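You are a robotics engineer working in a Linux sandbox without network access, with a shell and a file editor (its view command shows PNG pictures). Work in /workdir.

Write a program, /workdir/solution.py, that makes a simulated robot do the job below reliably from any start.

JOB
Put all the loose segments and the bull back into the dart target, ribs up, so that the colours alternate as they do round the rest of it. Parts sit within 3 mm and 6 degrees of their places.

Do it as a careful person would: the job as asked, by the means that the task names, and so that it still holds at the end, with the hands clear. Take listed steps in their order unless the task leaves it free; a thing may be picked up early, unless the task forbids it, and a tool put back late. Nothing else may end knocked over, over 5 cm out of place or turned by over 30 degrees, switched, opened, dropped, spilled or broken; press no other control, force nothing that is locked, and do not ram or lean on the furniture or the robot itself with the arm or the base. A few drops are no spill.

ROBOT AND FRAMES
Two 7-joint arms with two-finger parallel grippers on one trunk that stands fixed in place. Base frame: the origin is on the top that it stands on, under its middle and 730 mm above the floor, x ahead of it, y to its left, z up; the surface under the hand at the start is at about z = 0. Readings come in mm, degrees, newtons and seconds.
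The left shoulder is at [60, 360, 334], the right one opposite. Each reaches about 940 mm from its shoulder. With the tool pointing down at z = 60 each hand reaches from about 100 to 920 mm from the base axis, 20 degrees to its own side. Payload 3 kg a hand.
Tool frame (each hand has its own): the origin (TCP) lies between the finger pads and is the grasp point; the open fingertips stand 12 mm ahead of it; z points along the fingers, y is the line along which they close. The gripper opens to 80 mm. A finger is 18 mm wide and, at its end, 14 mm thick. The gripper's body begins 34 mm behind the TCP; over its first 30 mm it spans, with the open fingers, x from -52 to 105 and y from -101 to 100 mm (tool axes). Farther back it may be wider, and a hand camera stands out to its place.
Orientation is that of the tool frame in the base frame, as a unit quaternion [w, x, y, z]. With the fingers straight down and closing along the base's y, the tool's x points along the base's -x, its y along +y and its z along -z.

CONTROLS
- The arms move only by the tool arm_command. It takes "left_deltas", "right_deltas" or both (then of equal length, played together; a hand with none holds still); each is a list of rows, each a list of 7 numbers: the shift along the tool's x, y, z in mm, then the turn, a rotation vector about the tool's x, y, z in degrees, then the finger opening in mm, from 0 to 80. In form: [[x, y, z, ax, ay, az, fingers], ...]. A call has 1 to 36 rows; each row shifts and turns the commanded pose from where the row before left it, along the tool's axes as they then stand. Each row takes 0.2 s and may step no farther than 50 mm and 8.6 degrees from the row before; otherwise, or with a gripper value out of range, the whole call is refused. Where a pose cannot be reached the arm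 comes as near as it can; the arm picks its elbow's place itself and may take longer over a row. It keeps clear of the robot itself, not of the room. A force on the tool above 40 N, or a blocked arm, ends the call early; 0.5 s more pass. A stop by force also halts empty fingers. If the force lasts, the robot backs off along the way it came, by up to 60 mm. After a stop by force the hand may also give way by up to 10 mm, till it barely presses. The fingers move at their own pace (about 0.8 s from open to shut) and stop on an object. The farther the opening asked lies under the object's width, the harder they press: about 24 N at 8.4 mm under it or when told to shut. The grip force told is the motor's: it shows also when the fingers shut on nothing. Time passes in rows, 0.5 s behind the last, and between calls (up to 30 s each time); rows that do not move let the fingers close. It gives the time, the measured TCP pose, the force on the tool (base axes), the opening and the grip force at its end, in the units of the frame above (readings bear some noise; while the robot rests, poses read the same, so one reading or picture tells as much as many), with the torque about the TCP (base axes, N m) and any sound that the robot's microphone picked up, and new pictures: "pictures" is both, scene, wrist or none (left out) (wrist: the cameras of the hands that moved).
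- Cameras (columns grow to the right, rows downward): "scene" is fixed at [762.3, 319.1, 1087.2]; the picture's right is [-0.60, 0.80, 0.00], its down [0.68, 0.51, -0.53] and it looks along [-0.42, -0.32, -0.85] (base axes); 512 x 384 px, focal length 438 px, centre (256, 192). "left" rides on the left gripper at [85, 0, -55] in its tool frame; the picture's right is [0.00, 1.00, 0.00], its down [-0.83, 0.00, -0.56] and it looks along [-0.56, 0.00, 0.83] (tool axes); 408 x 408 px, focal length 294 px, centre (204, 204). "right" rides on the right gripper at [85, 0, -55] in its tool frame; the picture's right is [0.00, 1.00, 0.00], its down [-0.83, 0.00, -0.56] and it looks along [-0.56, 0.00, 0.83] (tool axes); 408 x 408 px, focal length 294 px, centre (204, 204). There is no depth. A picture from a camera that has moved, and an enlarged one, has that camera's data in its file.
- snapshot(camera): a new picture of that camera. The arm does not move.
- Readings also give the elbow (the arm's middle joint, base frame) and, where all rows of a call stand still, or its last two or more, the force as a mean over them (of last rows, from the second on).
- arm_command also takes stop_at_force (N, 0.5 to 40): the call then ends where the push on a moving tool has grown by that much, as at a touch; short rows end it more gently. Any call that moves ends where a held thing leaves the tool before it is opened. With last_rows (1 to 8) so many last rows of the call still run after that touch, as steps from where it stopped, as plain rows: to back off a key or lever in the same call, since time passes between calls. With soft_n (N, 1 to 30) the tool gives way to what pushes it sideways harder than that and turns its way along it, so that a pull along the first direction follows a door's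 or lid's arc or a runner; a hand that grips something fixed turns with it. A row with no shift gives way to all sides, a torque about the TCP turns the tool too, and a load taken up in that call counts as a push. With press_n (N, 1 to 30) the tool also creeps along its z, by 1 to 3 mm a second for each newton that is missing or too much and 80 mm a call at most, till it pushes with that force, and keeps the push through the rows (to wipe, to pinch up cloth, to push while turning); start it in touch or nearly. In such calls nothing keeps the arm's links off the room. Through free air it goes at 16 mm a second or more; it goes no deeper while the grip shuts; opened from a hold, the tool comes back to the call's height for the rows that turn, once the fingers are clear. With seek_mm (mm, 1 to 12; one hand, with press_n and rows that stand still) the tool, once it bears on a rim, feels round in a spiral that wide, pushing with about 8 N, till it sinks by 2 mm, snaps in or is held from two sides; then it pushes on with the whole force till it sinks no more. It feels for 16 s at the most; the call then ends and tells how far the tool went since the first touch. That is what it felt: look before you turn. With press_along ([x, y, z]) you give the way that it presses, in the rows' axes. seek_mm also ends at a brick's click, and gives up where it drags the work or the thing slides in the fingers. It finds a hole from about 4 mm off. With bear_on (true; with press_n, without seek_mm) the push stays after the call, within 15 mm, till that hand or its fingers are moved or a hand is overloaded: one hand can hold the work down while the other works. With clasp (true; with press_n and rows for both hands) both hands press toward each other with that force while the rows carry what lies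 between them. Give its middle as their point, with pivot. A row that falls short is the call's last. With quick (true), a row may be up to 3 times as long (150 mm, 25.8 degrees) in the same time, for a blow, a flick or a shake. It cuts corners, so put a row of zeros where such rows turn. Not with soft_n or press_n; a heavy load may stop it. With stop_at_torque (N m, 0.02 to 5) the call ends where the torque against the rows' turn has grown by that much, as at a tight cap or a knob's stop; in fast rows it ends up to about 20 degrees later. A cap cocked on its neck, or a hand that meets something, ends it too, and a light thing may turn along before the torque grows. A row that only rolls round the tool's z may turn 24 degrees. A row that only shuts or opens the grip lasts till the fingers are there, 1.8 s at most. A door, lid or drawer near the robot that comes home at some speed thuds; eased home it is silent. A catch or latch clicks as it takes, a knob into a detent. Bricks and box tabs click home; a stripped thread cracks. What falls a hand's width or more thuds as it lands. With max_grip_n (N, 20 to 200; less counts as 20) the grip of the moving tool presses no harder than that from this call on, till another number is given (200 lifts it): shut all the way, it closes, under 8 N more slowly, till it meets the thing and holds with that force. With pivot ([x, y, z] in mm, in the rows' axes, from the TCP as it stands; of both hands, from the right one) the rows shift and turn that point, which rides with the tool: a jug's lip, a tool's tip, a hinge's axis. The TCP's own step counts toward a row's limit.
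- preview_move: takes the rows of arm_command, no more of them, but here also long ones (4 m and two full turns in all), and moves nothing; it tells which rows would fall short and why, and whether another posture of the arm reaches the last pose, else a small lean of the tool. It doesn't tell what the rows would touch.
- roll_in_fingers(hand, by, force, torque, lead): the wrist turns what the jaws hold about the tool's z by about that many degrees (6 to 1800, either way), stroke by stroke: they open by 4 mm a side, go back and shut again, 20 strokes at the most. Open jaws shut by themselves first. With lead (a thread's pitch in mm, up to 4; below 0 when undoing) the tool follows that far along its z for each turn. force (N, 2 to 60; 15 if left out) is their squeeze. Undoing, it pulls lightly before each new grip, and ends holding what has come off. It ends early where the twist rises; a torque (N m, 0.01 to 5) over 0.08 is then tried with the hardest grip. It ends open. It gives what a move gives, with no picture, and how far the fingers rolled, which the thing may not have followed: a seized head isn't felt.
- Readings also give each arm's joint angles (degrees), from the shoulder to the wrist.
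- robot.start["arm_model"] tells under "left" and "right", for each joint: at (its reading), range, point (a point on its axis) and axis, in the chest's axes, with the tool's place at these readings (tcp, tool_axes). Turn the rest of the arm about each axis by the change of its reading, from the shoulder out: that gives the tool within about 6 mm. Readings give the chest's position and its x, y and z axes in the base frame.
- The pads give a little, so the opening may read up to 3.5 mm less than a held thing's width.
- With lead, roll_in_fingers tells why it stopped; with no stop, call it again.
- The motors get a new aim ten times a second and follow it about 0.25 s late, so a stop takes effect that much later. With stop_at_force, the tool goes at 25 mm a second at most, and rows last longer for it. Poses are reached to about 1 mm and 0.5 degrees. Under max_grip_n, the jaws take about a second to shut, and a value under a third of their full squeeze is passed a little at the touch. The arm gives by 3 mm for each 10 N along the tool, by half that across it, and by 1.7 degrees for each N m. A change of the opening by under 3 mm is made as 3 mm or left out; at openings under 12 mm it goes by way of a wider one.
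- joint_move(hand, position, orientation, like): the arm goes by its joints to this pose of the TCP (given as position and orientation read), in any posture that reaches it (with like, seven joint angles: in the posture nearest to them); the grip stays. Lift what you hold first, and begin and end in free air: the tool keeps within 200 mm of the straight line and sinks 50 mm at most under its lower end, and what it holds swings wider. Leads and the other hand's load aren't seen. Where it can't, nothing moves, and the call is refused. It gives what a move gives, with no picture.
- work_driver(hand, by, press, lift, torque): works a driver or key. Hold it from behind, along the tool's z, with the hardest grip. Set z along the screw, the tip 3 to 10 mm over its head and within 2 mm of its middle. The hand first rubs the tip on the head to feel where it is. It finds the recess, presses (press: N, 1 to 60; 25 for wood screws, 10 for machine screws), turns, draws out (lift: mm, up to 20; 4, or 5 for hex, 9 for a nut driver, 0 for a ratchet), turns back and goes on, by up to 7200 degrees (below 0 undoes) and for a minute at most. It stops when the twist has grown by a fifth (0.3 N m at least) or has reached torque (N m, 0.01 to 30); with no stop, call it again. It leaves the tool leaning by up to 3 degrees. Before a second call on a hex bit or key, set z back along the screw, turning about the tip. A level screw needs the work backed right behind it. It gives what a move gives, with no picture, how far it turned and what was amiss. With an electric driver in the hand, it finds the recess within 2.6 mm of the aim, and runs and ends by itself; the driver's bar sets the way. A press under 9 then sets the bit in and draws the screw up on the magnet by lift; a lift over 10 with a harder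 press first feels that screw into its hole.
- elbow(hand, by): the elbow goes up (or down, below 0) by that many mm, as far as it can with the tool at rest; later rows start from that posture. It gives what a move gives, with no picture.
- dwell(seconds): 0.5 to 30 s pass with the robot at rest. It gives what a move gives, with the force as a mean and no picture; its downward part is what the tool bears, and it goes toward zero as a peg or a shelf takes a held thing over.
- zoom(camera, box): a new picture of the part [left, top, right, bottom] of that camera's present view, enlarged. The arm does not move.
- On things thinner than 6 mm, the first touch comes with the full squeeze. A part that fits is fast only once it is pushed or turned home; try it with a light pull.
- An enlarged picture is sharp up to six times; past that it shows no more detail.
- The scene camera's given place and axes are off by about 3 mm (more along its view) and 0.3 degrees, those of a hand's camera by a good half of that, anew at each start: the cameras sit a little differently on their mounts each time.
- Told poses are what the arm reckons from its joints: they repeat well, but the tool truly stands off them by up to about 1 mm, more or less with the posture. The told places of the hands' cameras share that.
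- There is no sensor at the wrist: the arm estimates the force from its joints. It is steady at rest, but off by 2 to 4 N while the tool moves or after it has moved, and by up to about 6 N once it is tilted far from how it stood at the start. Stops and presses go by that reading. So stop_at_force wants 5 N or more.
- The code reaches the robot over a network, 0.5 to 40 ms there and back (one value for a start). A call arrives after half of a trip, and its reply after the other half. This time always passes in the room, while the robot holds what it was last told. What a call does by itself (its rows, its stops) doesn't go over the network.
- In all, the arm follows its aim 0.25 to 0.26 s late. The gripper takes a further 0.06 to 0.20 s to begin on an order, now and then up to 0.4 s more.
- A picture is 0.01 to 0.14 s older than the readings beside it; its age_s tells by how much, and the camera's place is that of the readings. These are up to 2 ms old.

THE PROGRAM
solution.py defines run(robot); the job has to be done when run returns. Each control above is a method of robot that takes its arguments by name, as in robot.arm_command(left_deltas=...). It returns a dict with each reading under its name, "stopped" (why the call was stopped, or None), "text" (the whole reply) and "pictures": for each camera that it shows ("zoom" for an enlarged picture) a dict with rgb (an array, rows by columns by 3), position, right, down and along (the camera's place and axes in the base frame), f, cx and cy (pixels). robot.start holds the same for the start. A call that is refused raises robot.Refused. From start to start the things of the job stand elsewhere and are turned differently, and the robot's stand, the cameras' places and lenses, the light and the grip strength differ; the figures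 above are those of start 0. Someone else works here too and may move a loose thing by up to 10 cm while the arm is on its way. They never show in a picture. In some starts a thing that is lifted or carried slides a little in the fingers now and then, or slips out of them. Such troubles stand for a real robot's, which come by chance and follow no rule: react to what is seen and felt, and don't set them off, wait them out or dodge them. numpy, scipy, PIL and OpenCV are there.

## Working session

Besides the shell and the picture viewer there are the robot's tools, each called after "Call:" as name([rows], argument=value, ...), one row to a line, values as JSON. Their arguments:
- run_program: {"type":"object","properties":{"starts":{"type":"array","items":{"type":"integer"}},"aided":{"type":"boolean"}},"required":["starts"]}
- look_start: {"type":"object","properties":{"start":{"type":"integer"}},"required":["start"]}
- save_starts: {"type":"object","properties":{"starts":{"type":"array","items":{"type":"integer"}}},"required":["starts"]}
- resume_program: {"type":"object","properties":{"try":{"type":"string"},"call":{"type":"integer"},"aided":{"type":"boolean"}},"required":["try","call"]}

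Start 0 reads:
time: 0.0
left_position: [648.5, 58.1, 278.1]
left_orientation: [0.0, 0.0, 1.0, 0.0]
left_force: [0.0, 0.0, 0.0]
left_moment: [0.0, 0.0, 0.0]
left_grip_width: 80.0
left_finger_force: 0.0
left_joint angles: [20.4, 22.5, 7.8, 96.0, -3.4, 61.7, 29.2]
left_elbow: [240.1, 281.1, 595.0]
right_position: [558.7, -371.3, 327.4]
right_orientation: [0.0, 0.0, 1.0, 0.0]
right_force: [0.0, 0.0, 0.0]
right_moment: [0.0, 0.0, 0.0]
right_grip_width: 80.0
right_finger_force: 0.0
right_joint angles: [-2.4, -7.9, 1.0, 128.5, 0.2, 59.4, -1.5]
right_elbow: [97.8, -360.1, 658.0]
chest position: [-0.0, 0.1, 334.2]
chest axes: [[1.0, 0.0, 0.0], [0.0, 1.0, 0.0], [0.0, 0.0, 1.0]]
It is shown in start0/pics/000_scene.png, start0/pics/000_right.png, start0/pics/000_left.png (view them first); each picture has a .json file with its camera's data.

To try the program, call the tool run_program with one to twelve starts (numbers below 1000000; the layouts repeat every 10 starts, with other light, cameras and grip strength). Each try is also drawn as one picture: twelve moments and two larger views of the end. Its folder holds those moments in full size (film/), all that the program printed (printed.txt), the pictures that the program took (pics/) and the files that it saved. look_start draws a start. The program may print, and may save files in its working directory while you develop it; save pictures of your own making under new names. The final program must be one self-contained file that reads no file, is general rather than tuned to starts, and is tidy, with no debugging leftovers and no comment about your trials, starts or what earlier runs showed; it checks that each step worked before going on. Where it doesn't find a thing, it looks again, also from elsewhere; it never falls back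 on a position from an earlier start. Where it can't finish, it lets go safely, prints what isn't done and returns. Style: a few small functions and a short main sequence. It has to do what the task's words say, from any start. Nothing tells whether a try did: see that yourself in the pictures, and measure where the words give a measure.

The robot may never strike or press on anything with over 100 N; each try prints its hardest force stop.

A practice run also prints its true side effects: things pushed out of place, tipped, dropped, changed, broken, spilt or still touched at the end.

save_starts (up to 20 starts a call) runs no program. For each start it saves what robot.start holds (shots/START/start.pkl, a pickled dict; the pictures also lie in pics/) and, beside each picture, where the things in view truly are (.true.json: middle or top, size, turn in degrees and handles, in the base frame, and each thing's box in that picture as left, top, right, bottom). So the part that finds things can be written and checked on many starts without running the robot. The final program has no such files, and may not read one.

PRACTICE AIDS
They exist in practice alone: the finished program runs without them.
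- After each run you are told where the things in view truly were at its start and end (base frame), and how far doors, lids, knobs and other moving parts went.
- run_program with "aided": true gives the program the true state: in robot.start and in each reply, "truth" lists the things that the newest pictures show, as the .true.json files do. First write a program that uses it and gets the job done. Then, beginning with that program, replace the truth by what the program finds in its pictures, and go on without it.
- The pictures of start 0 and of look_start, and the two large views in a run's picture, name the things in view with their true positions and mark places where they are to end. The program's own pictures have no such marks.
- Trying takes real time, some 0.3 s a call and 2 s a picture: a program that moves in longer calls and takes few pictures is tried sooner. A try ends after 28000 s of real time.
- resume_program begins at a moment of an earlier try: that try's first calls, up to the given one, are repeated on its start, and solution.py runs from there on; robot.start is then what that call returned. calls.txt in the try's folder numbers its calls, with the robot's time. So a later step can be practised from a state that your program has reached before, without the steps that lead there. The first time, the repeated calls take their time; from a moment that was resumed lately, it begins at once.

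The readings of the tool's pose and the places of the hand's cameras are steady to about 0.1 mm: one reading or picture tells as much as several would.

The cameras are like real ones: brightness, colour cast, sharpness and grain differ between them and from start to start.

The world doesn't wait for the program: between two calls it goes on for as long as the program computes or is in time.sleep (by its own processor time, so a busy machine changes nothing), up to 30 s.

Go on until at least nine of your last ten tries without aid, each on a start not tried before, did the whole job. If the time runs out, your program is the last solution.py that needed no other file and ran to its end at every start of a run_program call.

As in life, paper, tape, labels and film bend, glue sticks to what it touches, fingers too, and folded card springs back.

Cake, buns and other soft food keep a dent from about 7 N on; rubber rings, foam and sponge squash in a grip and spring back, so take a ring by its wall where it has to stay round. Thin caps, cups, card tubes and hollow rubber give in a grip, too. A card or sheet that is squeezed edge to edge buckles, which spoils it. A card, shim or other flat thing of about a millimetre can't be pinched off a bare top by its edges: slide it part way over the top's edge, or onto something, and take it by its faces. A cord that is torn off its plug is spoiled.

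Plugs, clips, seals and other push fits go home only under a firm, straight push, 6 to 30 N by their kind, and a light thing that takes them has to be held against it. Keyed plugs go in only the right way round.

```bash
cd /workdir; ls -laR . | head -50; cat start0/pics/*.json; nproc; python3 -V
```

```text
.:
total 16
drwxr-xr-x  4 agent agent 4096 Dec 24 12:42 .
drwxr-xr-x 22 root  root  4096 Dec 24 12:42 ..
drwxr-xr-x  2 agent agent 4096 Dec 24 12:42 pics
drwxr-xr-x  3 agent agent 4096 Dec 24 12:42 start0

./pics:
total 8
drwxr-xr-x 2 agent agent 4096 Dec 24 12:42 .
drwxr-xr-x 4 agent agent 4096 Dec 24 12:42 ..

./start0:
total 12
drwxr-xr-x 3 agent agent 4096 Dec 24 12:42 .
drwxr-xr-x 4 agent agent 4096 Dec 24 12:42 ..
drwxr-xr-x 2 agent agent 4096 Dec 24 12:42 pics

./start0/pics:
total 752
drwxr-xr-x 2 agent agent   4096 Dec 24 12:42 .
drwxr-xr-x 3 agent agent   4096 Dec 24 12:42 ..
-rw-r--r-- 1 agent agent    192 Jan  1  1970 000_left.json
-rw-r--r-- 1 agent agent 167836 Jan  1  1970 000_left.png
-rw-r--r-- 1 agent agent    193 Jan  1  1970 000_right.json
-rw-r--r-- 1 agent agent 231974 Jan  1  1970 000_right.png
-rw-r--r-- 1 agent agent    196 Jan  1  1970 000_scene.json
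-rw-r--r-- 1 agent agent 345580 Jan  1  1970 000_scene.png
{"position": [563.4, 58.3, 333.3], "right": [-0.0007, 1.0, -0.0016], "down": [0.8267, 0.0014, 0.5626], "along": [0.5626, -0.001, -0.8267], "f": 293.8, "cx": 204.0, "cy": 204.0, "age_s": 0.026}{"position": [474.2, -371.7, 382.4], "right": [-0.0013, 1.0, -0.002], "down": [0.8267, 0.0022, 0.5627], "along": [0.5627, -0.001, -0.8267], "f": 293.8, "cx": 204.0, "cy": 204.0, "age_s": 0.043}{"position": [762.3, 319.1, 1087.2], "right": [-0.6045, 0.7966, 0.0], "down": [0.6754, 0.5126, -0.5302], "along": [-0.4223, -0.3205, -0.8479], "f": 437.7, "cx": 256.0, "cy": 192.0, "age_s": 0.106}2
Python 3.13.15
```

View /workdir/start0/pics/000_scene.png

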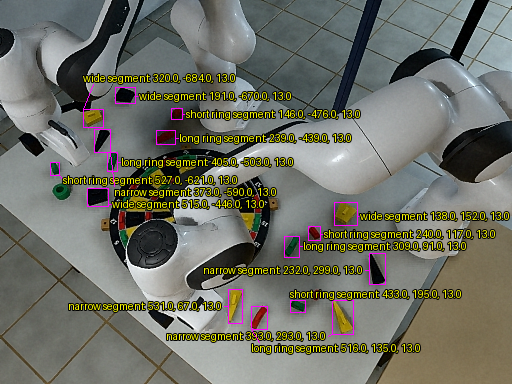

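View /workdir/start0/pics/000_left.png

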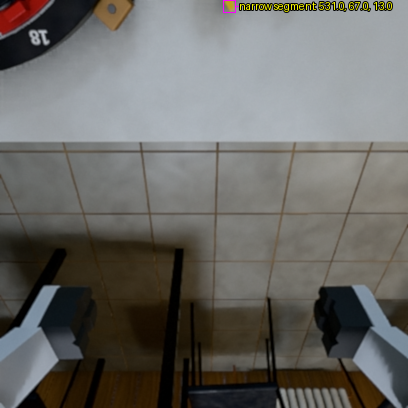

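View /workdir/start0/pics/000_right.png

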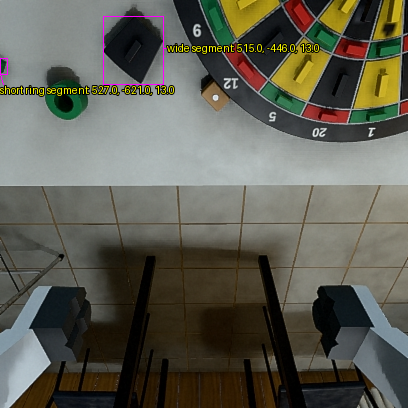

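Call:
save_starts(starts=[0,1,2,3,4,5,6,7,8,9,10,11,12,13,14,15,16,17,18,19])

```text
shots/0: start.pkl, pics/000_scene.true.json, pics/000_right.true.json, pics/000_left.true.json
shots/1: start.pkl, pics/000_scene.true.json, pics/000_right.true.json, pics/000_left.true.json
shots/2: start.pkl, pics/000_scene.true.json, pics/000_right.true.json, pics/000_left.true.json
shots/3: start.pkl, pics/000_scene.true.json, pics/000_right.true.json, pics/000_left.true.json
shots/4: start.pkl, pics/000_scene.true.json, pics/000_right.true.json, pics/000_left.true.json
shots/5: start.pkl, pics/000_scene.true.json, pics/000_right.true.json, pics/000_left.true.json
shots/6: start.pkl, pics/000_scene.true.json, pics/000_right.true.json, pics/000_left.true.json
shots/7: start.pkl, pics/000_scene.true.json, pics/000_right.true.json, pics/000_left.true.json
shots/8: start.pkl, pics/000_scene.true.json, pics/000_right.true.json, pics/000_left.true.json
shots/9: start.pkl, pics/000_scene.true.json, pics/000_right.true.json, pics/000_left.true.json
shots/10: start.pkl, pics/000_scene.true.json, pics/000_right.true.json, pics/000_left.true.json
shots/11: start.pkl, pics/000_scene.true.json, pics/000_right.true.json, pics/000_left.true.json
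shots/12: start.pkl, pics/000_scene.true.json, pics/000_right.true.json, pics/000_left.true.json
shots/13: start.pkl, pics/000_scene.true.json, pics/000_right.true.json, pics/000_left.true.json
shots/14: start.pkl, pics/000_scene.true.json, pics/000_right.true.json, pics/000_left.true.json
shots/15: start.pkl, pics/000_scene.true.json, pics/000_right.true.json, pics/000_left.true.json
shots/16: start.pkl, pics/000_scene.true.json, pics/000_right.true.json, pics/000_left.true.json
shots/17: start.pkl, pics/000_scene.true.json, pics/000_right.true.json, pics/000_left.true.json
shots/18: start.pkl, pics/000_scene.true.json, pics/000_right.true.json, pics/000_left.true.json
shots/19: start.pkl, pics/000_scene.true.json, pics/000_right.true.json, pics/000_left.true.json
```

Call:
look_start(start=1)

```text
time: 0.0
left_position: [522.2, -2.7, 255.1]
left_orientation: [0.0, 0.0, 1.0, 0.0]
left_force: [0.0, 0.0, 0.0]
left_moment: [0.0, 0.0, 0.0]
left_grip_width: 80.0
left_finger_force: 0.1
left_joint angles: [34.7, 11.4, 3.5, 115.6, -0.9, 53.0, 38.7]
left_elbow: [174.9, 274.2, 626.9]
right_position: [104.8, -777.4, 295.3]
right_orientation: [0.0, -0.001, 1.0, -0.001]
right_force: [0.0, 0.0, 0.0]
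right_moment: [0.0, 0.0, 0.0]
right_grip_width: 80.0
right_finger_force: 0.1
right_joint angles: [-84.3, -19.6, 0.4, 145.3, 0.1, 54.2, -84.0]
right_elbow: [58.0, -332.0, 659.1]
chest position: [0.1, -0.1, 334.0]
chest axes: [[1.0, 0.0, 0.0], [0.0, 1.0, 0.0], [0.0, 0.0, 1.0]]
pictures: runs/002_start1/pics/000_scene.png, runs/002_start1/pics/000_right.png, runs/002_start1/pics/000_left.png
```

```bash
cd /workdir; ls -R shots/0 runs; cat shots/0/pics/*.true.json; python3 -c "
import pickle
d=pickle.load(open('shots/0/start.pkl','rb'))
for k,v in d.items():
    if k=='pictures':
        for c,p in v.items(): print(c,{a:(b if a!='rgb' else b.shape) for a,b in p.items()})
    else: print(k,repr(v))
"
```

```text
runs:
002_start1

runs/002_start1:
pics

runs/002_start1/pics:
000_left.json
000_left.png
000_right.json
000_right.png
000_scene.json
000_scene.png

shots/0:
pics
start.pkl

shots/0/pics:
000_left.json
000_left.png
000_left.true.json
000_right.json
000_right.png
000_right.true.json
000_scene.json
000_scene.png
000_scene.true.json
{"time_s": 0.0, "things": [{"name": "narrow segment", "centre": [393.0, 293.0, 13.0], "size": [30.0, 79.0, 26.0], "yaw": -33.0, "tilt": 0, "foot_top_z": [0.0, 26.0]}, {"name": "short ring segment", "centre": [527.0, -621.0, 13.0], "size": [35.0, 16.0, 26.0], "yaw": 63.0, "tilt": 0, "foot_top_z": [0.0, 26.0]}, {"name": "wide segment", "centre": [138.0, 152.0, 13.0], "size": [53.0, 53.0, 26.0], "yaw": 94.0, "tilt": 0, "foot_top_z": [0.0, 26.0]}, {"name": "long ring segment", "centre": [309.0, 91.0, 13.0], "size": [58.0, 17.0, 26.0], "yaw": 7.0, "tilt": 0, "foot_top_z": [0.0, 26.0]}, {"name": "narrow segment", "centre": [373.0, -590.0, 13.0], "size": [30.0, 79.0, 26.0], "yaw": 116.0, "tilt": 0, "foot_top_z": [0.0, 26.0]}, {"name": "short ring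 segment", "centre": [146.0, -476.0, 13.0], "size": [35.0, 16.0, 26.0], "yaw": 172.0, "tilt": 0, "foot_top_z": [0.0, 26.0]}, {"name": "wide segment", "centre": [515.0, -446.0, 13.0], "size": [53.0, 53.0, 26.0], "yaw": -132.0, "tilt": 0, "foot_top_z": [0.0, 26.0]}, {"name": "long ring segment", "centre": [239.0, -439.0, 13.0], "size": [58.0, 17.0, 26.0], "yaw": -22.0, "tilt": 0, "foot_top_z": [0.0, 26.0]}, {"name": "narrow segment", "centre": [531.0, 67.0, 13.0], "size": [30.0, 79.0, 26.0], "yaw": 116.0, "tilt": 0, "foot_top_z": [0.0, 26.0], "box": [223, 0, 235, 12]}, {"name": "short ring segment", "centre": [433.0, 195.0, 13.0], "size": [35.0, 16.0, 26.0], "yaw": -78.0, "tilt": 0, "foot_top_z": [0.0, 26.0]}, {"name": "wide segment", "centre": [320.0, -684.0, 13.0], "size": [53.0, 53.0, 26.0], "yaw": -115.0, "tilt": 0, "foot_top_z": [0.0, 26.0]}, {"name": "long ring segment", "centre": [405.0, -503.0, 13.0], "size": [58.0, 17.0, 26.0], "yaw": 34.0, "tilt": 0, "foot_top_z": [0.0, 26.0]}, {"name": "narrow segment", "centre": [232.0, 299.0, 13.0], "size": [30.0, 79.0, 26.0], "yaw": -44.0, "tilt": 0, "foot_top_z": [0.0, 26.0]}, {"name": "short ring segment", "centre": [240.0, 117.0, 13.0], "size": [35.0, 16.0, 26.0], "yaw": 70.0, "tilt": 0, "foot_top_z": [0.0, 26.0]}, {"name": "wide segment", "centre": [191.0, -670.0, 13.0], "size": [53.0, 53.0, 26.0], "yaw": -159.0, "tilt": 0, "foot_top_z": [0.0, 26.0]}, {"name": "long ring segment", "centre": [516.0, 135.0, 13.0], "size": [58.0, 17.0, 26.0], "yaw": -174.0, "tilt": 0, "foot_top_z": [0.0, 26.0]}]}{"time_s": 0.0, "things": [{"name": "narrow segment", "centre": [393.0, 293.0, 13.0], "size": [30.0, 79.0, 26.0], "yaw": -33.0, "tilt": 0, "foot_top_z": [0.0, 26.0]}, {"name": "short ring segment", "centre": [527.0, -621.0, 13.0], "size":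 [35.0, 16.0, 26.0], "yaw": 63.0, "tilt": 0, "foot_top_z": [0.0, 26.0], "box": [0, 58, 7, 74]}, {"name": "wide segment", "centre": [138.0, 152.0, 13.0], "size": [53.0, 53.0, 26.0], "yaw": 94.0, "tilt": 0, "foot_top_z": [0.0, 26.0]}, {"name": "long ring segment", "centre": [309.0, 91.0, 13.0], "size": [58.0, 17.0, 26.0], "yaw": 7.0, "tilt": 0, "foot_top_z": [0.0, 26.0]}, {"name": "narrow segment", "centre": [373.0, -590.0, 13.0], "size": [30.0, 79.0, 26.0], "yaw": 116.0, "tilt": 0, "foot_top_z": [0.0, 26.0]}, {"name": "short ring segment", "centre": [146.0, -476.0, 13.0], "size": [35.0, 16.0, 26.0], "yaw": 172.0, "tilt": 0, "foot_top_z": [0.0, 26.0]}, {"name": "wide segment", "centre": [515.0, -446.0, 13.0], "size": [53.0, 53.0, 26.0], "yaw": -132.0, "tilt": 0, "foot_top_z": [0.0, 26.0], "box": [103, 16, 163, 84]}, {"name": "long ring segment", "centre": [239.0, -439.0, 13.0], "size": [58.0, 17.0, 26.0], "yaw": -22.0, "tilt": 0, "foot_top_z": [0.0, 26.0]}, {"name": "narrow segment", "centre": [531.0, 67.0, 13.0], "size": [30.0, 79.0, 26.0], "yaw": 116.0, "tilt": 0, "foot_top_z": [0.0, 26.0]}, {"name": "short ring segment", "centre": [433.0, 195.0, 13.0], "size": [35.0, 16.0, 26.0], "yaw": -78.0, "tilt": 0, "foot_top_z": [0.0, 26.0]}, {"name": "wide segment", "centre": [320.0, -684.0, 13.0], "size": [53.0, 53.0, 26.0], "yaw": -115.0, "tilt": 0, "foot_top_z": [0.0, 26.0]}, {"name": "long ring segment", "centre": [405.0, -503.0, 13.0], "size": [58.0, 17.0, 26.0], "yaw": 34.0, "tilt": 0, "foot_top_z": [0.0, 26.0]}, {"name": "narrow segment", "centre": [232.0, 299.0, 13.0], "size": [30.0, 79.0, 26.0], "yaw": -44.0, "tilt": 0, "foot_top_z": [0.0, 26.0]}, {"name": "short ring segment", "centre": [240.0, 117.0, 13.0], "size": [35.0, 16.0, 26.0], "yaw": 70.0, "tilt": 0, "foot_top_z":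 [0.0, 26.0]}, {"name": "wide segment", "centre": [191.0, -670.0, 13.0], "size": [53.0, 53.0, 26.0], "yaw": -159.0, "tilt": 0, "foot_top_z": [0.0, 26.0]}, {"name": "long ring segment", "centre": [516.0, 135.0, 13.0], "size": [58.0, 17.0, 26.0], "yaw": -174.0, "tilt": 0, "foot_top_z": [0.0, 26.0]}]}{"time_s": 0.0, "things": [{"name": "narrow segment", "centre": [393.0, 293.0, 13.0], "size": [30.0, 79.0, 26.0], "yaw": -33.0, "tilt": 0, "foot_top_z": [0.0, 26.0], "box": [332, 300, 353, 334]}, {"name": "short ring segment", "centre": [527.0, -621.0, 13.0], "size": [35.0, 16.0, 26.0], "yaw": 63.0, "tilt": 0, "foot_top_z": [0.0, 26.0], "box": [50, 162, 59, 175]}, {"name": "wide segment", "centre": [138.0, 152.0, 13.0], "size": [53.0, 53.0, 26.0], "yaw": 94.0, "tilt": 0, "foot_top_z": [0.0, 26.0], "box": [334, 202, 357, 225]}, {"name": "long ring segment", "centre": [309.0, 91.0, 13.0], "size": [58.0, 17.0, 26.0], "yaw": 7.0, "tilt": 0, "foot_top_z": [0.0, 26.0], "box": [284, 236, 299, 257]}, {"name": "narrow segment", "centre": [373.0, -590.0, 13.0], "size": [30.0, 79.0, 26.0], "yaw": 116.0, "tilt": 0, "foot_top_z": [0.0, 26.0], "box": [94, 129, 110, 152]}, {"name": "short ring segment", "centre": [146.0, -476.0, 13.0], "size": [35.0, 16.0, 26.0], "yaw": 172.0, "tilt": 0, "foot_top_z": [0.0, 26.0], "box": [171, 108, 182, 119]}, {"name": "wide segment", "centre": [515.0, -446.0, 13.0], "size": [53.0, 53.0, 26.0], "yaw": -132.0, "tilt": 0, "foot_top_z": [0.0, 26.0], "box": [87, 188, 108, 206]}, {"name": "long ring segment", "centre": [239.0, -439.0, 13.0], "size": [58.0, 17.0, 26.0], "yaw": -22.0, "tilt": 0, "foot_top_z": [0.0, 26.0], "box": [156, 130, 175, 144]}, {"name": "narrow segment", "centre": [531.0, 67.0, 13.0], "size": [30.0, 79.0, 26.0], "yaw": 116.0, "tilt": 0, "foot_top_z":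 [0.0, 26.0], "box": [228, 289, 242, 323]}, {"name": "short ring segment", "centre": [433.0, 195.0, 13.0], "size": [35.0, 16.0, 26.0], "yaw": -78.0, "tilt": 0, "foot_top_z": [0.0, 26.0], "box": [290, 300, 305, 312]}, {"name": "wide segment", "centre": [320.0, -684.0, 13.0], "size": [53.0, 53.0, 26.0], "yaw": -115.0, "tilt": 0, "foot_top_z": [0.0, 26.0], "box": [83, 109, 103, 127]}, {"name": "long ring segment", "centre": [405.0, -503.0, 13.0], "size": [58.0, 17.0, 26.0], "yaw": 34.0, "tilt": 0, "foot_top_z": [0.0, 26.0], "box": [107, 152, 117, 171]}, {"name": "narrow segment", "centre": [232.0, 299.0, 13.0], "size": [30.0, 79.0, 26.0], "yaw": -44.0, "tilt": 0, "foot_top_z": [0.0, 26.0], "box": [369, 253, 385, 284]}, {"name": "short ring segment", "centre": [240.0, 117.0, 13.0], "size": [35.0, 16.0, 26.0], "yaw": 70.0, "tilt": 0, "foot_top_z": [0.0, 26.0], "box": [308, 226, 320, 240]}, {"name": "wide segment", "centre": [191.0, -670.0, 13.0], "size": [53.0, 53.0, 26.0], "yaw": -159.0, "tilt": 0, "foot_top_z": [0.0, 26.0], "box": [115, 87, 135, 103]}, {"name": "long ring segment", "centre": [516.0, 135.0, 13.0], "size": [58.0, 17.0, 26.0], "yaw": -174.0, "tilt": 0, "foot_top_z": [0.0, 26.0], "box": [251, 306, 267, 329]}]}stopped None
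text 'time: 0.0\nleft_position: [648.5, 58.1, 278.1]\nleft_orientation: [0.0, 0.0, 1.0, 0.0]\nleft_force: [0.0, 0.0, 0.0]\nleft_moment: [0.0, 0.0, 0.0]\nleft_grip_width: 80.0\nleft_finger_force: 0.0\nleft_joint angles: [20.4, 22.5, 7.8, 96.0, -3.4, 61.7, 29.2]\nleft_elbow: [240.1, 281.1, 595.0]\nright_position: [558.7, -371.3, 327.4]\nright_orientation: [0.0, 0.0, 1.0, 0.0]\nright_force: [0.0, 0.0, 0.0]\nright_moment: [0.0, 0.0, 0.0]\nright_grip_width: 80.0\nright_finger_force: 0.0\nright_joint angles: [-2.4, -7.9, 1.0, 128.5, 0.2, 59.4, -1.5]\nright_elbow: [97.8, -360.1, 658.0]\nchest position: [-0.0, 0.1, 334.2]\nchest axes: [[1.0, 0.0, 0.0], [0.0, 1.0, 0.0], [0.0, 0.0, 1.0]]'
time 0.0
left_position [648.5, 58.1, 278.1]
left_orientation [0.0, 0.0, 1.0, 0.0]
left_force [0.0, 0.0, 0.0]
left_moment [0.0, 0.0, 0.0]
left_grip_width 80.0
left_finger_force 0.0
left_joint angles [20.4, 22.5, 7.8, 96.0, -3.4, 61.7, 29.2]
left_elbow [240.1, 281.1, 595.0]
right_position [558.7, -371.3, 327.4]
right_orientation [0.0, 0.0, 1.0, 0.0]
right_force [0.0, 0.0, 0.0]
right_moment [0.0, 0.0, 0.0]
right_grip_width 80.0
right_finger_force 0.0
right_joint angles [-2.4, -7.9, 1.0, 128.5, 0.2, 59.4, -1.5]
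right_elbow [97.8, -360.1, 658.0]
chest position [-0.0, 0.1, 334.2]
chest axes [[1.0, 0.0, 0.0], [0.0, 1.0, 0.0], [0.0, 0.0, 1.0]]
scene {'position': array([ 762.3,  319.1, 1087.2]), 'right': array([-0.6045,  0.7966,  0.    ]), 'down': array([ 0.6754,  0.5126, -0.5302]), 'along': array([-0.4223, -0.3205, -0.8479]), 'f': 437.7, 'cx': 256.0, 'cy': 192.0, 'age_s': 0.106, 'rgb': (384, 512, 3)}
right {'position': array([ 474.2, -371.7,  382.4]), 'right': array([-0.0013,  1.    , -0.002 ]), 'down': array([0.8267, 0.0022, 0.5627]), 'along': array([ 0.5627, -0.001 , -0.8267]), 'f': 293.8, 'cx': 204.0, 'cy': 204.0, 'age_s': 0.043, 'rgb': (408, 408, 3)}
left {'position': array([563.4,  58.3, 333.3]), 'right': array([-7.0e-04,  1.0e+00, -1.6e-03]), 'down': array([0.8267, 0.0014, 0.5626]), 'along': array([ 0.5626, -0.001 , -0.8267]), 'f': 293.8, 'cx': 204.0, 'cy': 204.0, 'age_s': 0.026, 'rgb': (408, 408, 3)}
arm_model {'left': {'at': [20.36, 22.49, 7.85, 96.04, -3.41, 61.72, 29.23], 'range': [[-164.0, 164.0], [-99.0, 99.0], [-164.0, 164.0], [6.0, 174.0], [-164.0, 164.0], [-33.0, 179.0], [-209.0, 119.0]], 'point': [[60.0, 360.0, 0.0], [60.0, 360.0, 0.0], [173.3, 317.9, 292.0], [240.2, 281.1, 260.7], [571.7, 101.2, 151.2], [571.7, 101.2, 151.2], [648.5, 58.2, 44.2]], 'axis': [[0.0, 0.0, -1.0], [0.348, 0.9375, 0.0], [-0.3587, 0.1331, -0.9239], [0.463, 0.8848, -0.0522], [-0.7683, 0.43, 0.4741], [0.4885, 0.8726, 0.0002], [0.0002, -0.0003, 1.0]], 'slides': [False, False, False, False, False, False, False], 'tcp': [648.5, 58.2, -55.8], 'tool_axes': [[-1.0, 0.0002, 0.0002], [0.0002, 1.0, 0.0003], [-0.0002, 0.0003, -1.0]]}, 'right': {'at': [-2.4, -7.93, 1.05, 128.48, 0.17, 59.45, -1.47], 'range': [[-164.0, 164.0], [-99.0, 99.0], [-164.0, 164.0], [6.0, 174.0], [-164.0, 164.0], [-33.0, 179.0],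 [-209.0, 119.0]], 'point': [[60.0, -360.0, 0.0], [60.0, -360.0, 0.0], [16.4, -358.2, 313.0], [98.1, -360.1, 324.4], [470.6, -369.2, 200.3], [470.6, -369.2, 200.3], [558.6, -371.5, 93.3]], 'axis': [[0.0, 0.0, 1.0], [0.0418, 0.9991, 0.0], [-0.1379, 0.0058, 0.9904], [0.0237, 0.9997, -0.0025], [0.8609, -0.0217, -0.5082], [0.0252, 0.9997, 0.0], [0.0001, 0.0, -1.0]], 'slides': [False, False, False, False, False, False, False], 'tcp': [558.6, -371.5, -6.7], 'tool_axes': [[-1.0, -0.0004, -0.0001], [-0.0004, 1.0, 0.0], [0.0001, 0.0, -1.0]]}}
```

View /workdir/runs/002_start1/pics/000_scene.png

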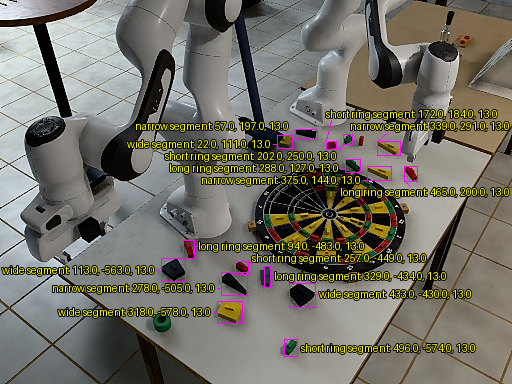

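```bash
cd /workdir; cat > montage.py <<'E'
import pickle,numpy as np,cv2
from PIL import Image
ims=[]
for s in range(10):
    d=pickle.load(open(f'shots/{s}/start.pkl','rb'))
    p=d['pictures']['scene']
    print(s,p['position'],p['along'],p['f'],p['rgb'].shape,d['left_position'],d['right_position'],d['left_joint angles'],d['right_joint angles'], d['chest position'], d['arm_model']['left']['point'][0], d['pictures']['left']['f'])
    ims.append(cv2.resize(p['rgb'],(768,576),interpolation=cv2.INTER_CUBIC))
for k in range(3):
    sub=ims[k*4:k*4+4]
    while len(sub)<4: sub.append(np.zeros_like(ims[0]))
    Image.fromarray(np.vstack([np.hstack(sub[:2]),np.hstack(sub[2:])])).save(f'pics/m{k}.png')
import json
for s in range(20):
    t=json.load(open(f'shots/{s}/pics/000_scene.true.json'))['things']
    from collections import Counter
    print(s,Counter((x['name'],tuple(x['size']),x['tilt'],x['centre'][2]) for x in t))
    c=np.array([x['centre'] for x in t]); print(c.min(0),c.max(0))
E
python3 montage.py
```

```text
0 [ 762.3  319.1 1087.2] [-0.4223 -0.3205 -0.8479] 437.7 (384, 512, 3) [648.5, 58.1, 278.1] [558.7, -371.3, 327.4] [20.4, 22.5, 7.8, 96.0, -3.4, 61.7, 29.2] [-2.4, -7.9, 1.0, 128.5, 0.2, 59.4, -1.5] [-0.0, 0.1, 334.2] [60.0, 360.0, 0.0] 293.8
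1 [  820.1 -1139.9  1054.7] [-0.4477  0.6057 -0.6578] 500.3 (384, 512, 3) [522.2, -2.7, 255.1] [104.8, -777.4, 295.3] [34.7, 11.4, 3.5, 115.6, -0.9, 53.0, 38.7] [-84.3, -19.6, 0.4, 145.3, 0.1, 54.2, -84.0] [0.1, -0.1, 334.0] [60.0, 360.0, 0.0] 293.8
2 [ 862.2 -846.7  810.3] [-0.5046  0.5535 -0.6626] 408.9 (384, 512, 3) [576.4, 19.8, 285.7] [414.3, -428.7, 356.6] [29.5, 14.4, 4.2, 106.6, -1.2, 59.0, 34.2] [-10.4, -34.7, -0.5, 148.1, -0.3, 66.6, -10.7] [0.1, -0.1, 334.0] [60.0, 360.0, 0.0] 293.8
3 [  326.  -1332.8   890.3] [ 0.0046  0.8126 -0.5829] 512.9 (384, 512, 3) [594.5, 34.9, 323.2] [531.9, -422.9, 287.3] [27.6, 13.8, 4.1, 101.8, -1.1, 64.4, 32.0] [-9.0, -9.1, 1.4, 136.0, 0.3, 53.1, -7.8] [-0.2, -0.1, 333.9] [60.0, 360.0, 0.0] 293.8
4 [1024.5 -667.3  757.5] [-0.6397  0.4144 -0.6473] 399.4 (384, 512, 3) [649.3, 16.7, 326.9] [477.1, -487.2, 357.2] [23.1, 24.4, 8.8, 86.0, -3.9, 69.9, 32.5] [-16.4, -20.4, -0.5, 136.5, -0.2, 63.9, -16.8] [0.2, 0.2, 333.8] [60.0, 360.0, 0.0] 293.8
5 [1434.9 1127.2 1101.6] [-0.6598 -0.5105 -0.5514] 527.5 (384, 512, 3) [430.4, 502.8, 349.6] [666.1, 11.4, 268.8] [-19.5, -27.3, -1.5, 143.6, -0.8, 63.8, -20.5] [30.2, 32.3, 1.7, 81.8, -1.0, 65.9, 32.1] [0.1, 0.1, 334.0] [60.0, 360.0, 0.0] 293.8
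6 [  321.7 -1028.9   805.9] [ 0.0505  0.7343 -0.6769] 370.1 (384, 512, 3) [583.0, 75.9, 324.0] [604.3, -348.5, 279.9] [23.5, 8.5, 5.2, 108.9, -0.9, 62.6, 29.0] [2.6, 2.7, -1.4, 123.2, 0.1, 54.1, 1.0] [0.1, -0.1, 333.9] [60.0, 360.0, 0.0] 293.8
7 [ 624.8 -967.3 1278.8] [-0.2591  0.5322 -0.806 ] 454.9 (384, 512, 3) [541.1, -13.5, 299.9] [97.8, -778.5, 278.4] [34.6, 12.1, 3.5, 107.6, -0.8, 60.3, 38.4] [-85.5, -18.1, 0.7, 146.6, 0.3, 51.5, -85.1] [0.0, 0.0, 334.1] [60.0, 360.0, 0.0] 293.8
8 [1359.  -338.8 1090.8] [-0.7209  0.1613 -0.674 ] 527.5 (384, 512, 3) [598.8, 224.2, 350.2] [514.4, -204.6, 295.6] [9.4, 0.6, 4.7, 115.1, -0.1, 64.4, 14.2] [13.7, -9.0, 5.1, 134.5, 0.9, 54.5, 18.1] [-0.0, 0.0, 334.2] [60.0, 360.0, 0.0] 293.8
9 [1054.4 -634.6  802.8] [-0.6383  0.3625 -0.6791] 398.0 (384, 512, 3) [647.0, -3.3, 353.4] [505.1, -443.3, 269.6] [33.0, 25.5, -1.6, 80.0, 0.7, 74.5, 31.4] [-11.1, -11.6, 0.5, 141.6, 0.1, 50.0, -10.6] [-0.1, 0.2, 333.8] [60.0, 360.0, 0.0] 293.8
0 Counter({('narrow segment', (30.0, 79.0, 26.0), 0, 13.0): 4, ('short ring segment', (35.0, 16.0, 26.0), 0, 13.0): 4, ('wide segment', (53.0, 53.0, 26.0), 0, 13.0): 4, ('long ring segment', (58.0, 17.0, 26.0), 0, 13.0): 4})
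[ 138. -684.   13.] [531. 299.  13.]
1 Counter({('narrow segment', (30.0, 79.0, 26.0), 0, 13.0): 4, ('short ring segment', (35.0, 16.0, 26.0), 0, 13.0): 4, ('wide segment', (53.0, 53.0, 26.0), 0, 13.0): 4, ('long ring segment', (58.0, 17.0, 26.0), 0, 13.0): 4})
[  22. -578.   13.] [496. 291.  13.]
2 Counter({('narrow segment', (30.0, 79.0, 26.0), 0, 13.0): 4, ('short ring segment', (35.0, 16.0, 26.0), 0, 13.0): 4, ('wide segment', (53.0, 53.0, 26.0), 0, 13.0): 4, ('long ring segment', (58.0, 17.0, 26.0), 0, 13.0): 4})
[ 107. -656.   13.] [551. 304.  13.]
3 Counter({('narrow segment', (30.0, 79.0, 26.0), 0, 13.0): 4, ('short ring segment', (35.0, 16.0, 26.0), 0, 13.0): 4, ('wide segment', (53.0, 53.0, 26.0), 0, 13.0): 4, ('long ring segment', (58.0, 17.0, 26.0), 0, 13.0): 4})
[  74. -628.   13.] [452. 316.  13.]
4 Counter({('narrow segment', (30.0, 79.0, 26.0), 0, 13.0): 4, ('short ring segment', (35.0, 16.0, 26.0), 0, 13.0): 4, ('wide segment', (53.0, 53.0, 26.0), 0, 13.0): 4, ('long ring segment', (58.0, 17.0, 26.0), 0, 13.0): 4})
[  82. -658.   13.] [544. 265.  13.]
5 Counter({('narrow segment', (30.0, 79.0, 26.0), 0, 13.0): 4, ('short ring segment', (35.0, 16.0, 26.0), 0, 13.0): 4, ('wide segment', (53.0, 53.0, 26.0), 0, 13.0): 4, ('long ring segment', (58.0, 17.0, 26.0), 0, 13.0): 4})
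[ -22. -297.   13.] [480. 627.  13.]
6 Counter({('narrow segment', (30.0, 79.0, 26.0), 0, 13.0): 4, ('short ring segment', (35.0, 16.0, 26.0), 0, 13.0): 4, ('wide segment', (53.0, 53.0, 26.0), 0, 13.0): 4, ('long ring segment', (58.0, 17.0, 26.0), 0, 13.0): 4})
[ 121. -632.   13.] [510. 298.  13.]
7 Counter({('narrow segment', (30.0, 79.0, 26.0), 0, 13.0): 4, ('short ring segment', (35.0, 16.0, 26.0), 0, 13.0): 4, ('wide segment', (53.0, 53.0, 26.0), 0, 13.0): 4, ('long ring segment', (58.0, 17.0, 26.0), 0, 13.0): 4})
[  46. -670.   13.] [540. 248.  13.]
8 Counter({('narrow segment', (30.0, 79.0, 26.0), 0, 13.0): 4, ('short ring segment', (35.0, 16.0, 26.0), 0, 13.0): 4, ('wide segment', (53.0, 53.0, 26.0), 0, 13.0): 4, ('long ring segment', (58.0, 17.0, 26.0), 0, 13.0): 4})
[  98. -577.   13.] [499. 405.  13.]
9 Counter({('narrow segment', (30.0, 79.0, 26.0), 0, 13.0): 4, ('short ring segment', (35.0, 16.0, 26.0), 0, 13.0): 4, ('wide segment', (53.0, 53.0, 26.0), 0, 13.0): 4, ('long ring segment', (58.0, 17.0, 26.0), 0, 13.0): 4})
[  53. -622.   13.] [634. 297.  13.]
10 Counter({('narrow segment', (30.0, 79.0, 26.0), 0, 13.0): 4, ('short ring segment', (35.0, 16.0, 26.0), 0, 13.0): 4, ('wide segment', (53.0, 53.0, 26.0), 0, 13.0): 4, ('long ring segment', (58.0, 17.0, 26.0), 0, 13.0): 4})
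[ 138. -684.   13.] [531. 299.  13.]
11 Counter({('narrow segment', (30.0, 79.0, 26.0), 0, 13.0): 4, ('wide segment', (53.0, 53.0, 26.0), 0, 13.0): 4, ('long ring segment', (58.0, 17.0, 26.0), 0, 13.0): 4, ('short ring segment', (35.0, 16.0, 26.0), 0, 13.0): 3, ('bull ring', (42.0, 42.0, 26.0), 0, 13.0): 1})
[  22. -703.   13.] [496. 291.  13.]
12 Counter({('narrow segment', (30.0, 79.0, 26.0), 0, 13.0): 4, ('short ring segment', (35.0, 16.0, 26.0), 0, 13.0): 4, ('wide segment', (53.0, 53.0, 26.0), 0, 13.0): 4, ('long ring segment', (58.0, 17.0, 26.0), 0, 13.0): 4})
[ 107. -655.   13.] [551. 304.  13.]
13 Counter({('narrow segment', (30.0, 79.0, 26.0), 0, 13.0): 4, ('wide segment', (53.0, 53.0, 26.0), 0, 13.0): 4, ('long ring segment', (58.0, 17.0, 26.0), 0, 13.0): 4, ('short ring segment', (35.0, 16.0, 26.0), 0, 13.0): 3, ('bull ring', (42.0, 42.0, 26.0), 0, 13.0): 1})
[  74. -628.   13.] [554. 316.  13.]
14 Counter({('narrow segment', (30.0, 79.0, 26.0), 0, 13.0): 4, ('short ring segment', (35.0, 16.0, 26.0), 0, 13.0): 4, ('wide segment', (53.0, 53.0, 26.0), 0, 13.0): 4, ('long ring segment', (58.0, 17.0, 26.0), 0, 13.0): 4})
[  82. -658.   13.] [544. 265.  13.]
15 Counter({('narrow segment', (30.0, 79.0, 26.0), 0, 13.0): 4, ('short ring segment', (35.0, 16.0, 26.0), 0, 13.0): 4, ('wide segment', (53.0, 53.0, 26.0), 0, 13.0): 4, ('long ring segment', (58.0, 17.0, 26.0), 0, 13.0): 4})
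[ -22. -297.   13.] [480. 627.  13.]
16 Counter({('narrow segment', (30.0, 79.0, 26.0), 0, 13.0): 4, ('short ring segment', (35.0, 16.0, 26.0), 0, 13.0): 4, ('wide segment', (53.0, 53.0, 26.0), 0, 13.0): 4, ('long ring segment', (58.0, 17.0, 26.0), 0, 13.0): 4})
[ 121. -632.   13.] [510. 298.  13.]
17 Counter({('narrow segment', (30.0, 79.0, 26.0), 0, 13.0): 4, ('short ring segment', (35.0, 16.0, 26.0), 0, 13.0): 4, ('wide segment', (53.0, 53.0, 26.0), 0, 13.0): 4, ('long ring segment', (58.0, 17.0, 26.0), 0, 13.0): 4})
[  46. -670.   13.] [540. 248.  13.]
18 Counter({('narrow segment', (30.0, 79.0, 26.0), 0, 13.0): 4, ('short ring segment', (35.0, 16.0, 26.0), 0, 13.0): 4, ('wide segment', (53.0, 53.0, 26.0), 0, 13.0): 4, ('long ring segment', (58.0, 17.0, 26.0), 0, 13.0): 4})
[  98. -577.   13.] [499. 405.  13.]
19 Counter({('narrow segment', (30.0, 79.0, 26.0), 0, 13.0): 4, ('short ring segment', (35.0, 16.0, 26.0), 0, 13.0): 4, ('wide segment', (53.0, 53.0, 26.0), 0, 13.0): 4, ('long ring segment', (58.0, 17.0, 26.0), 0, 13.0): 4})
[  53. -622.   13.] [634. 297.  13.]
```

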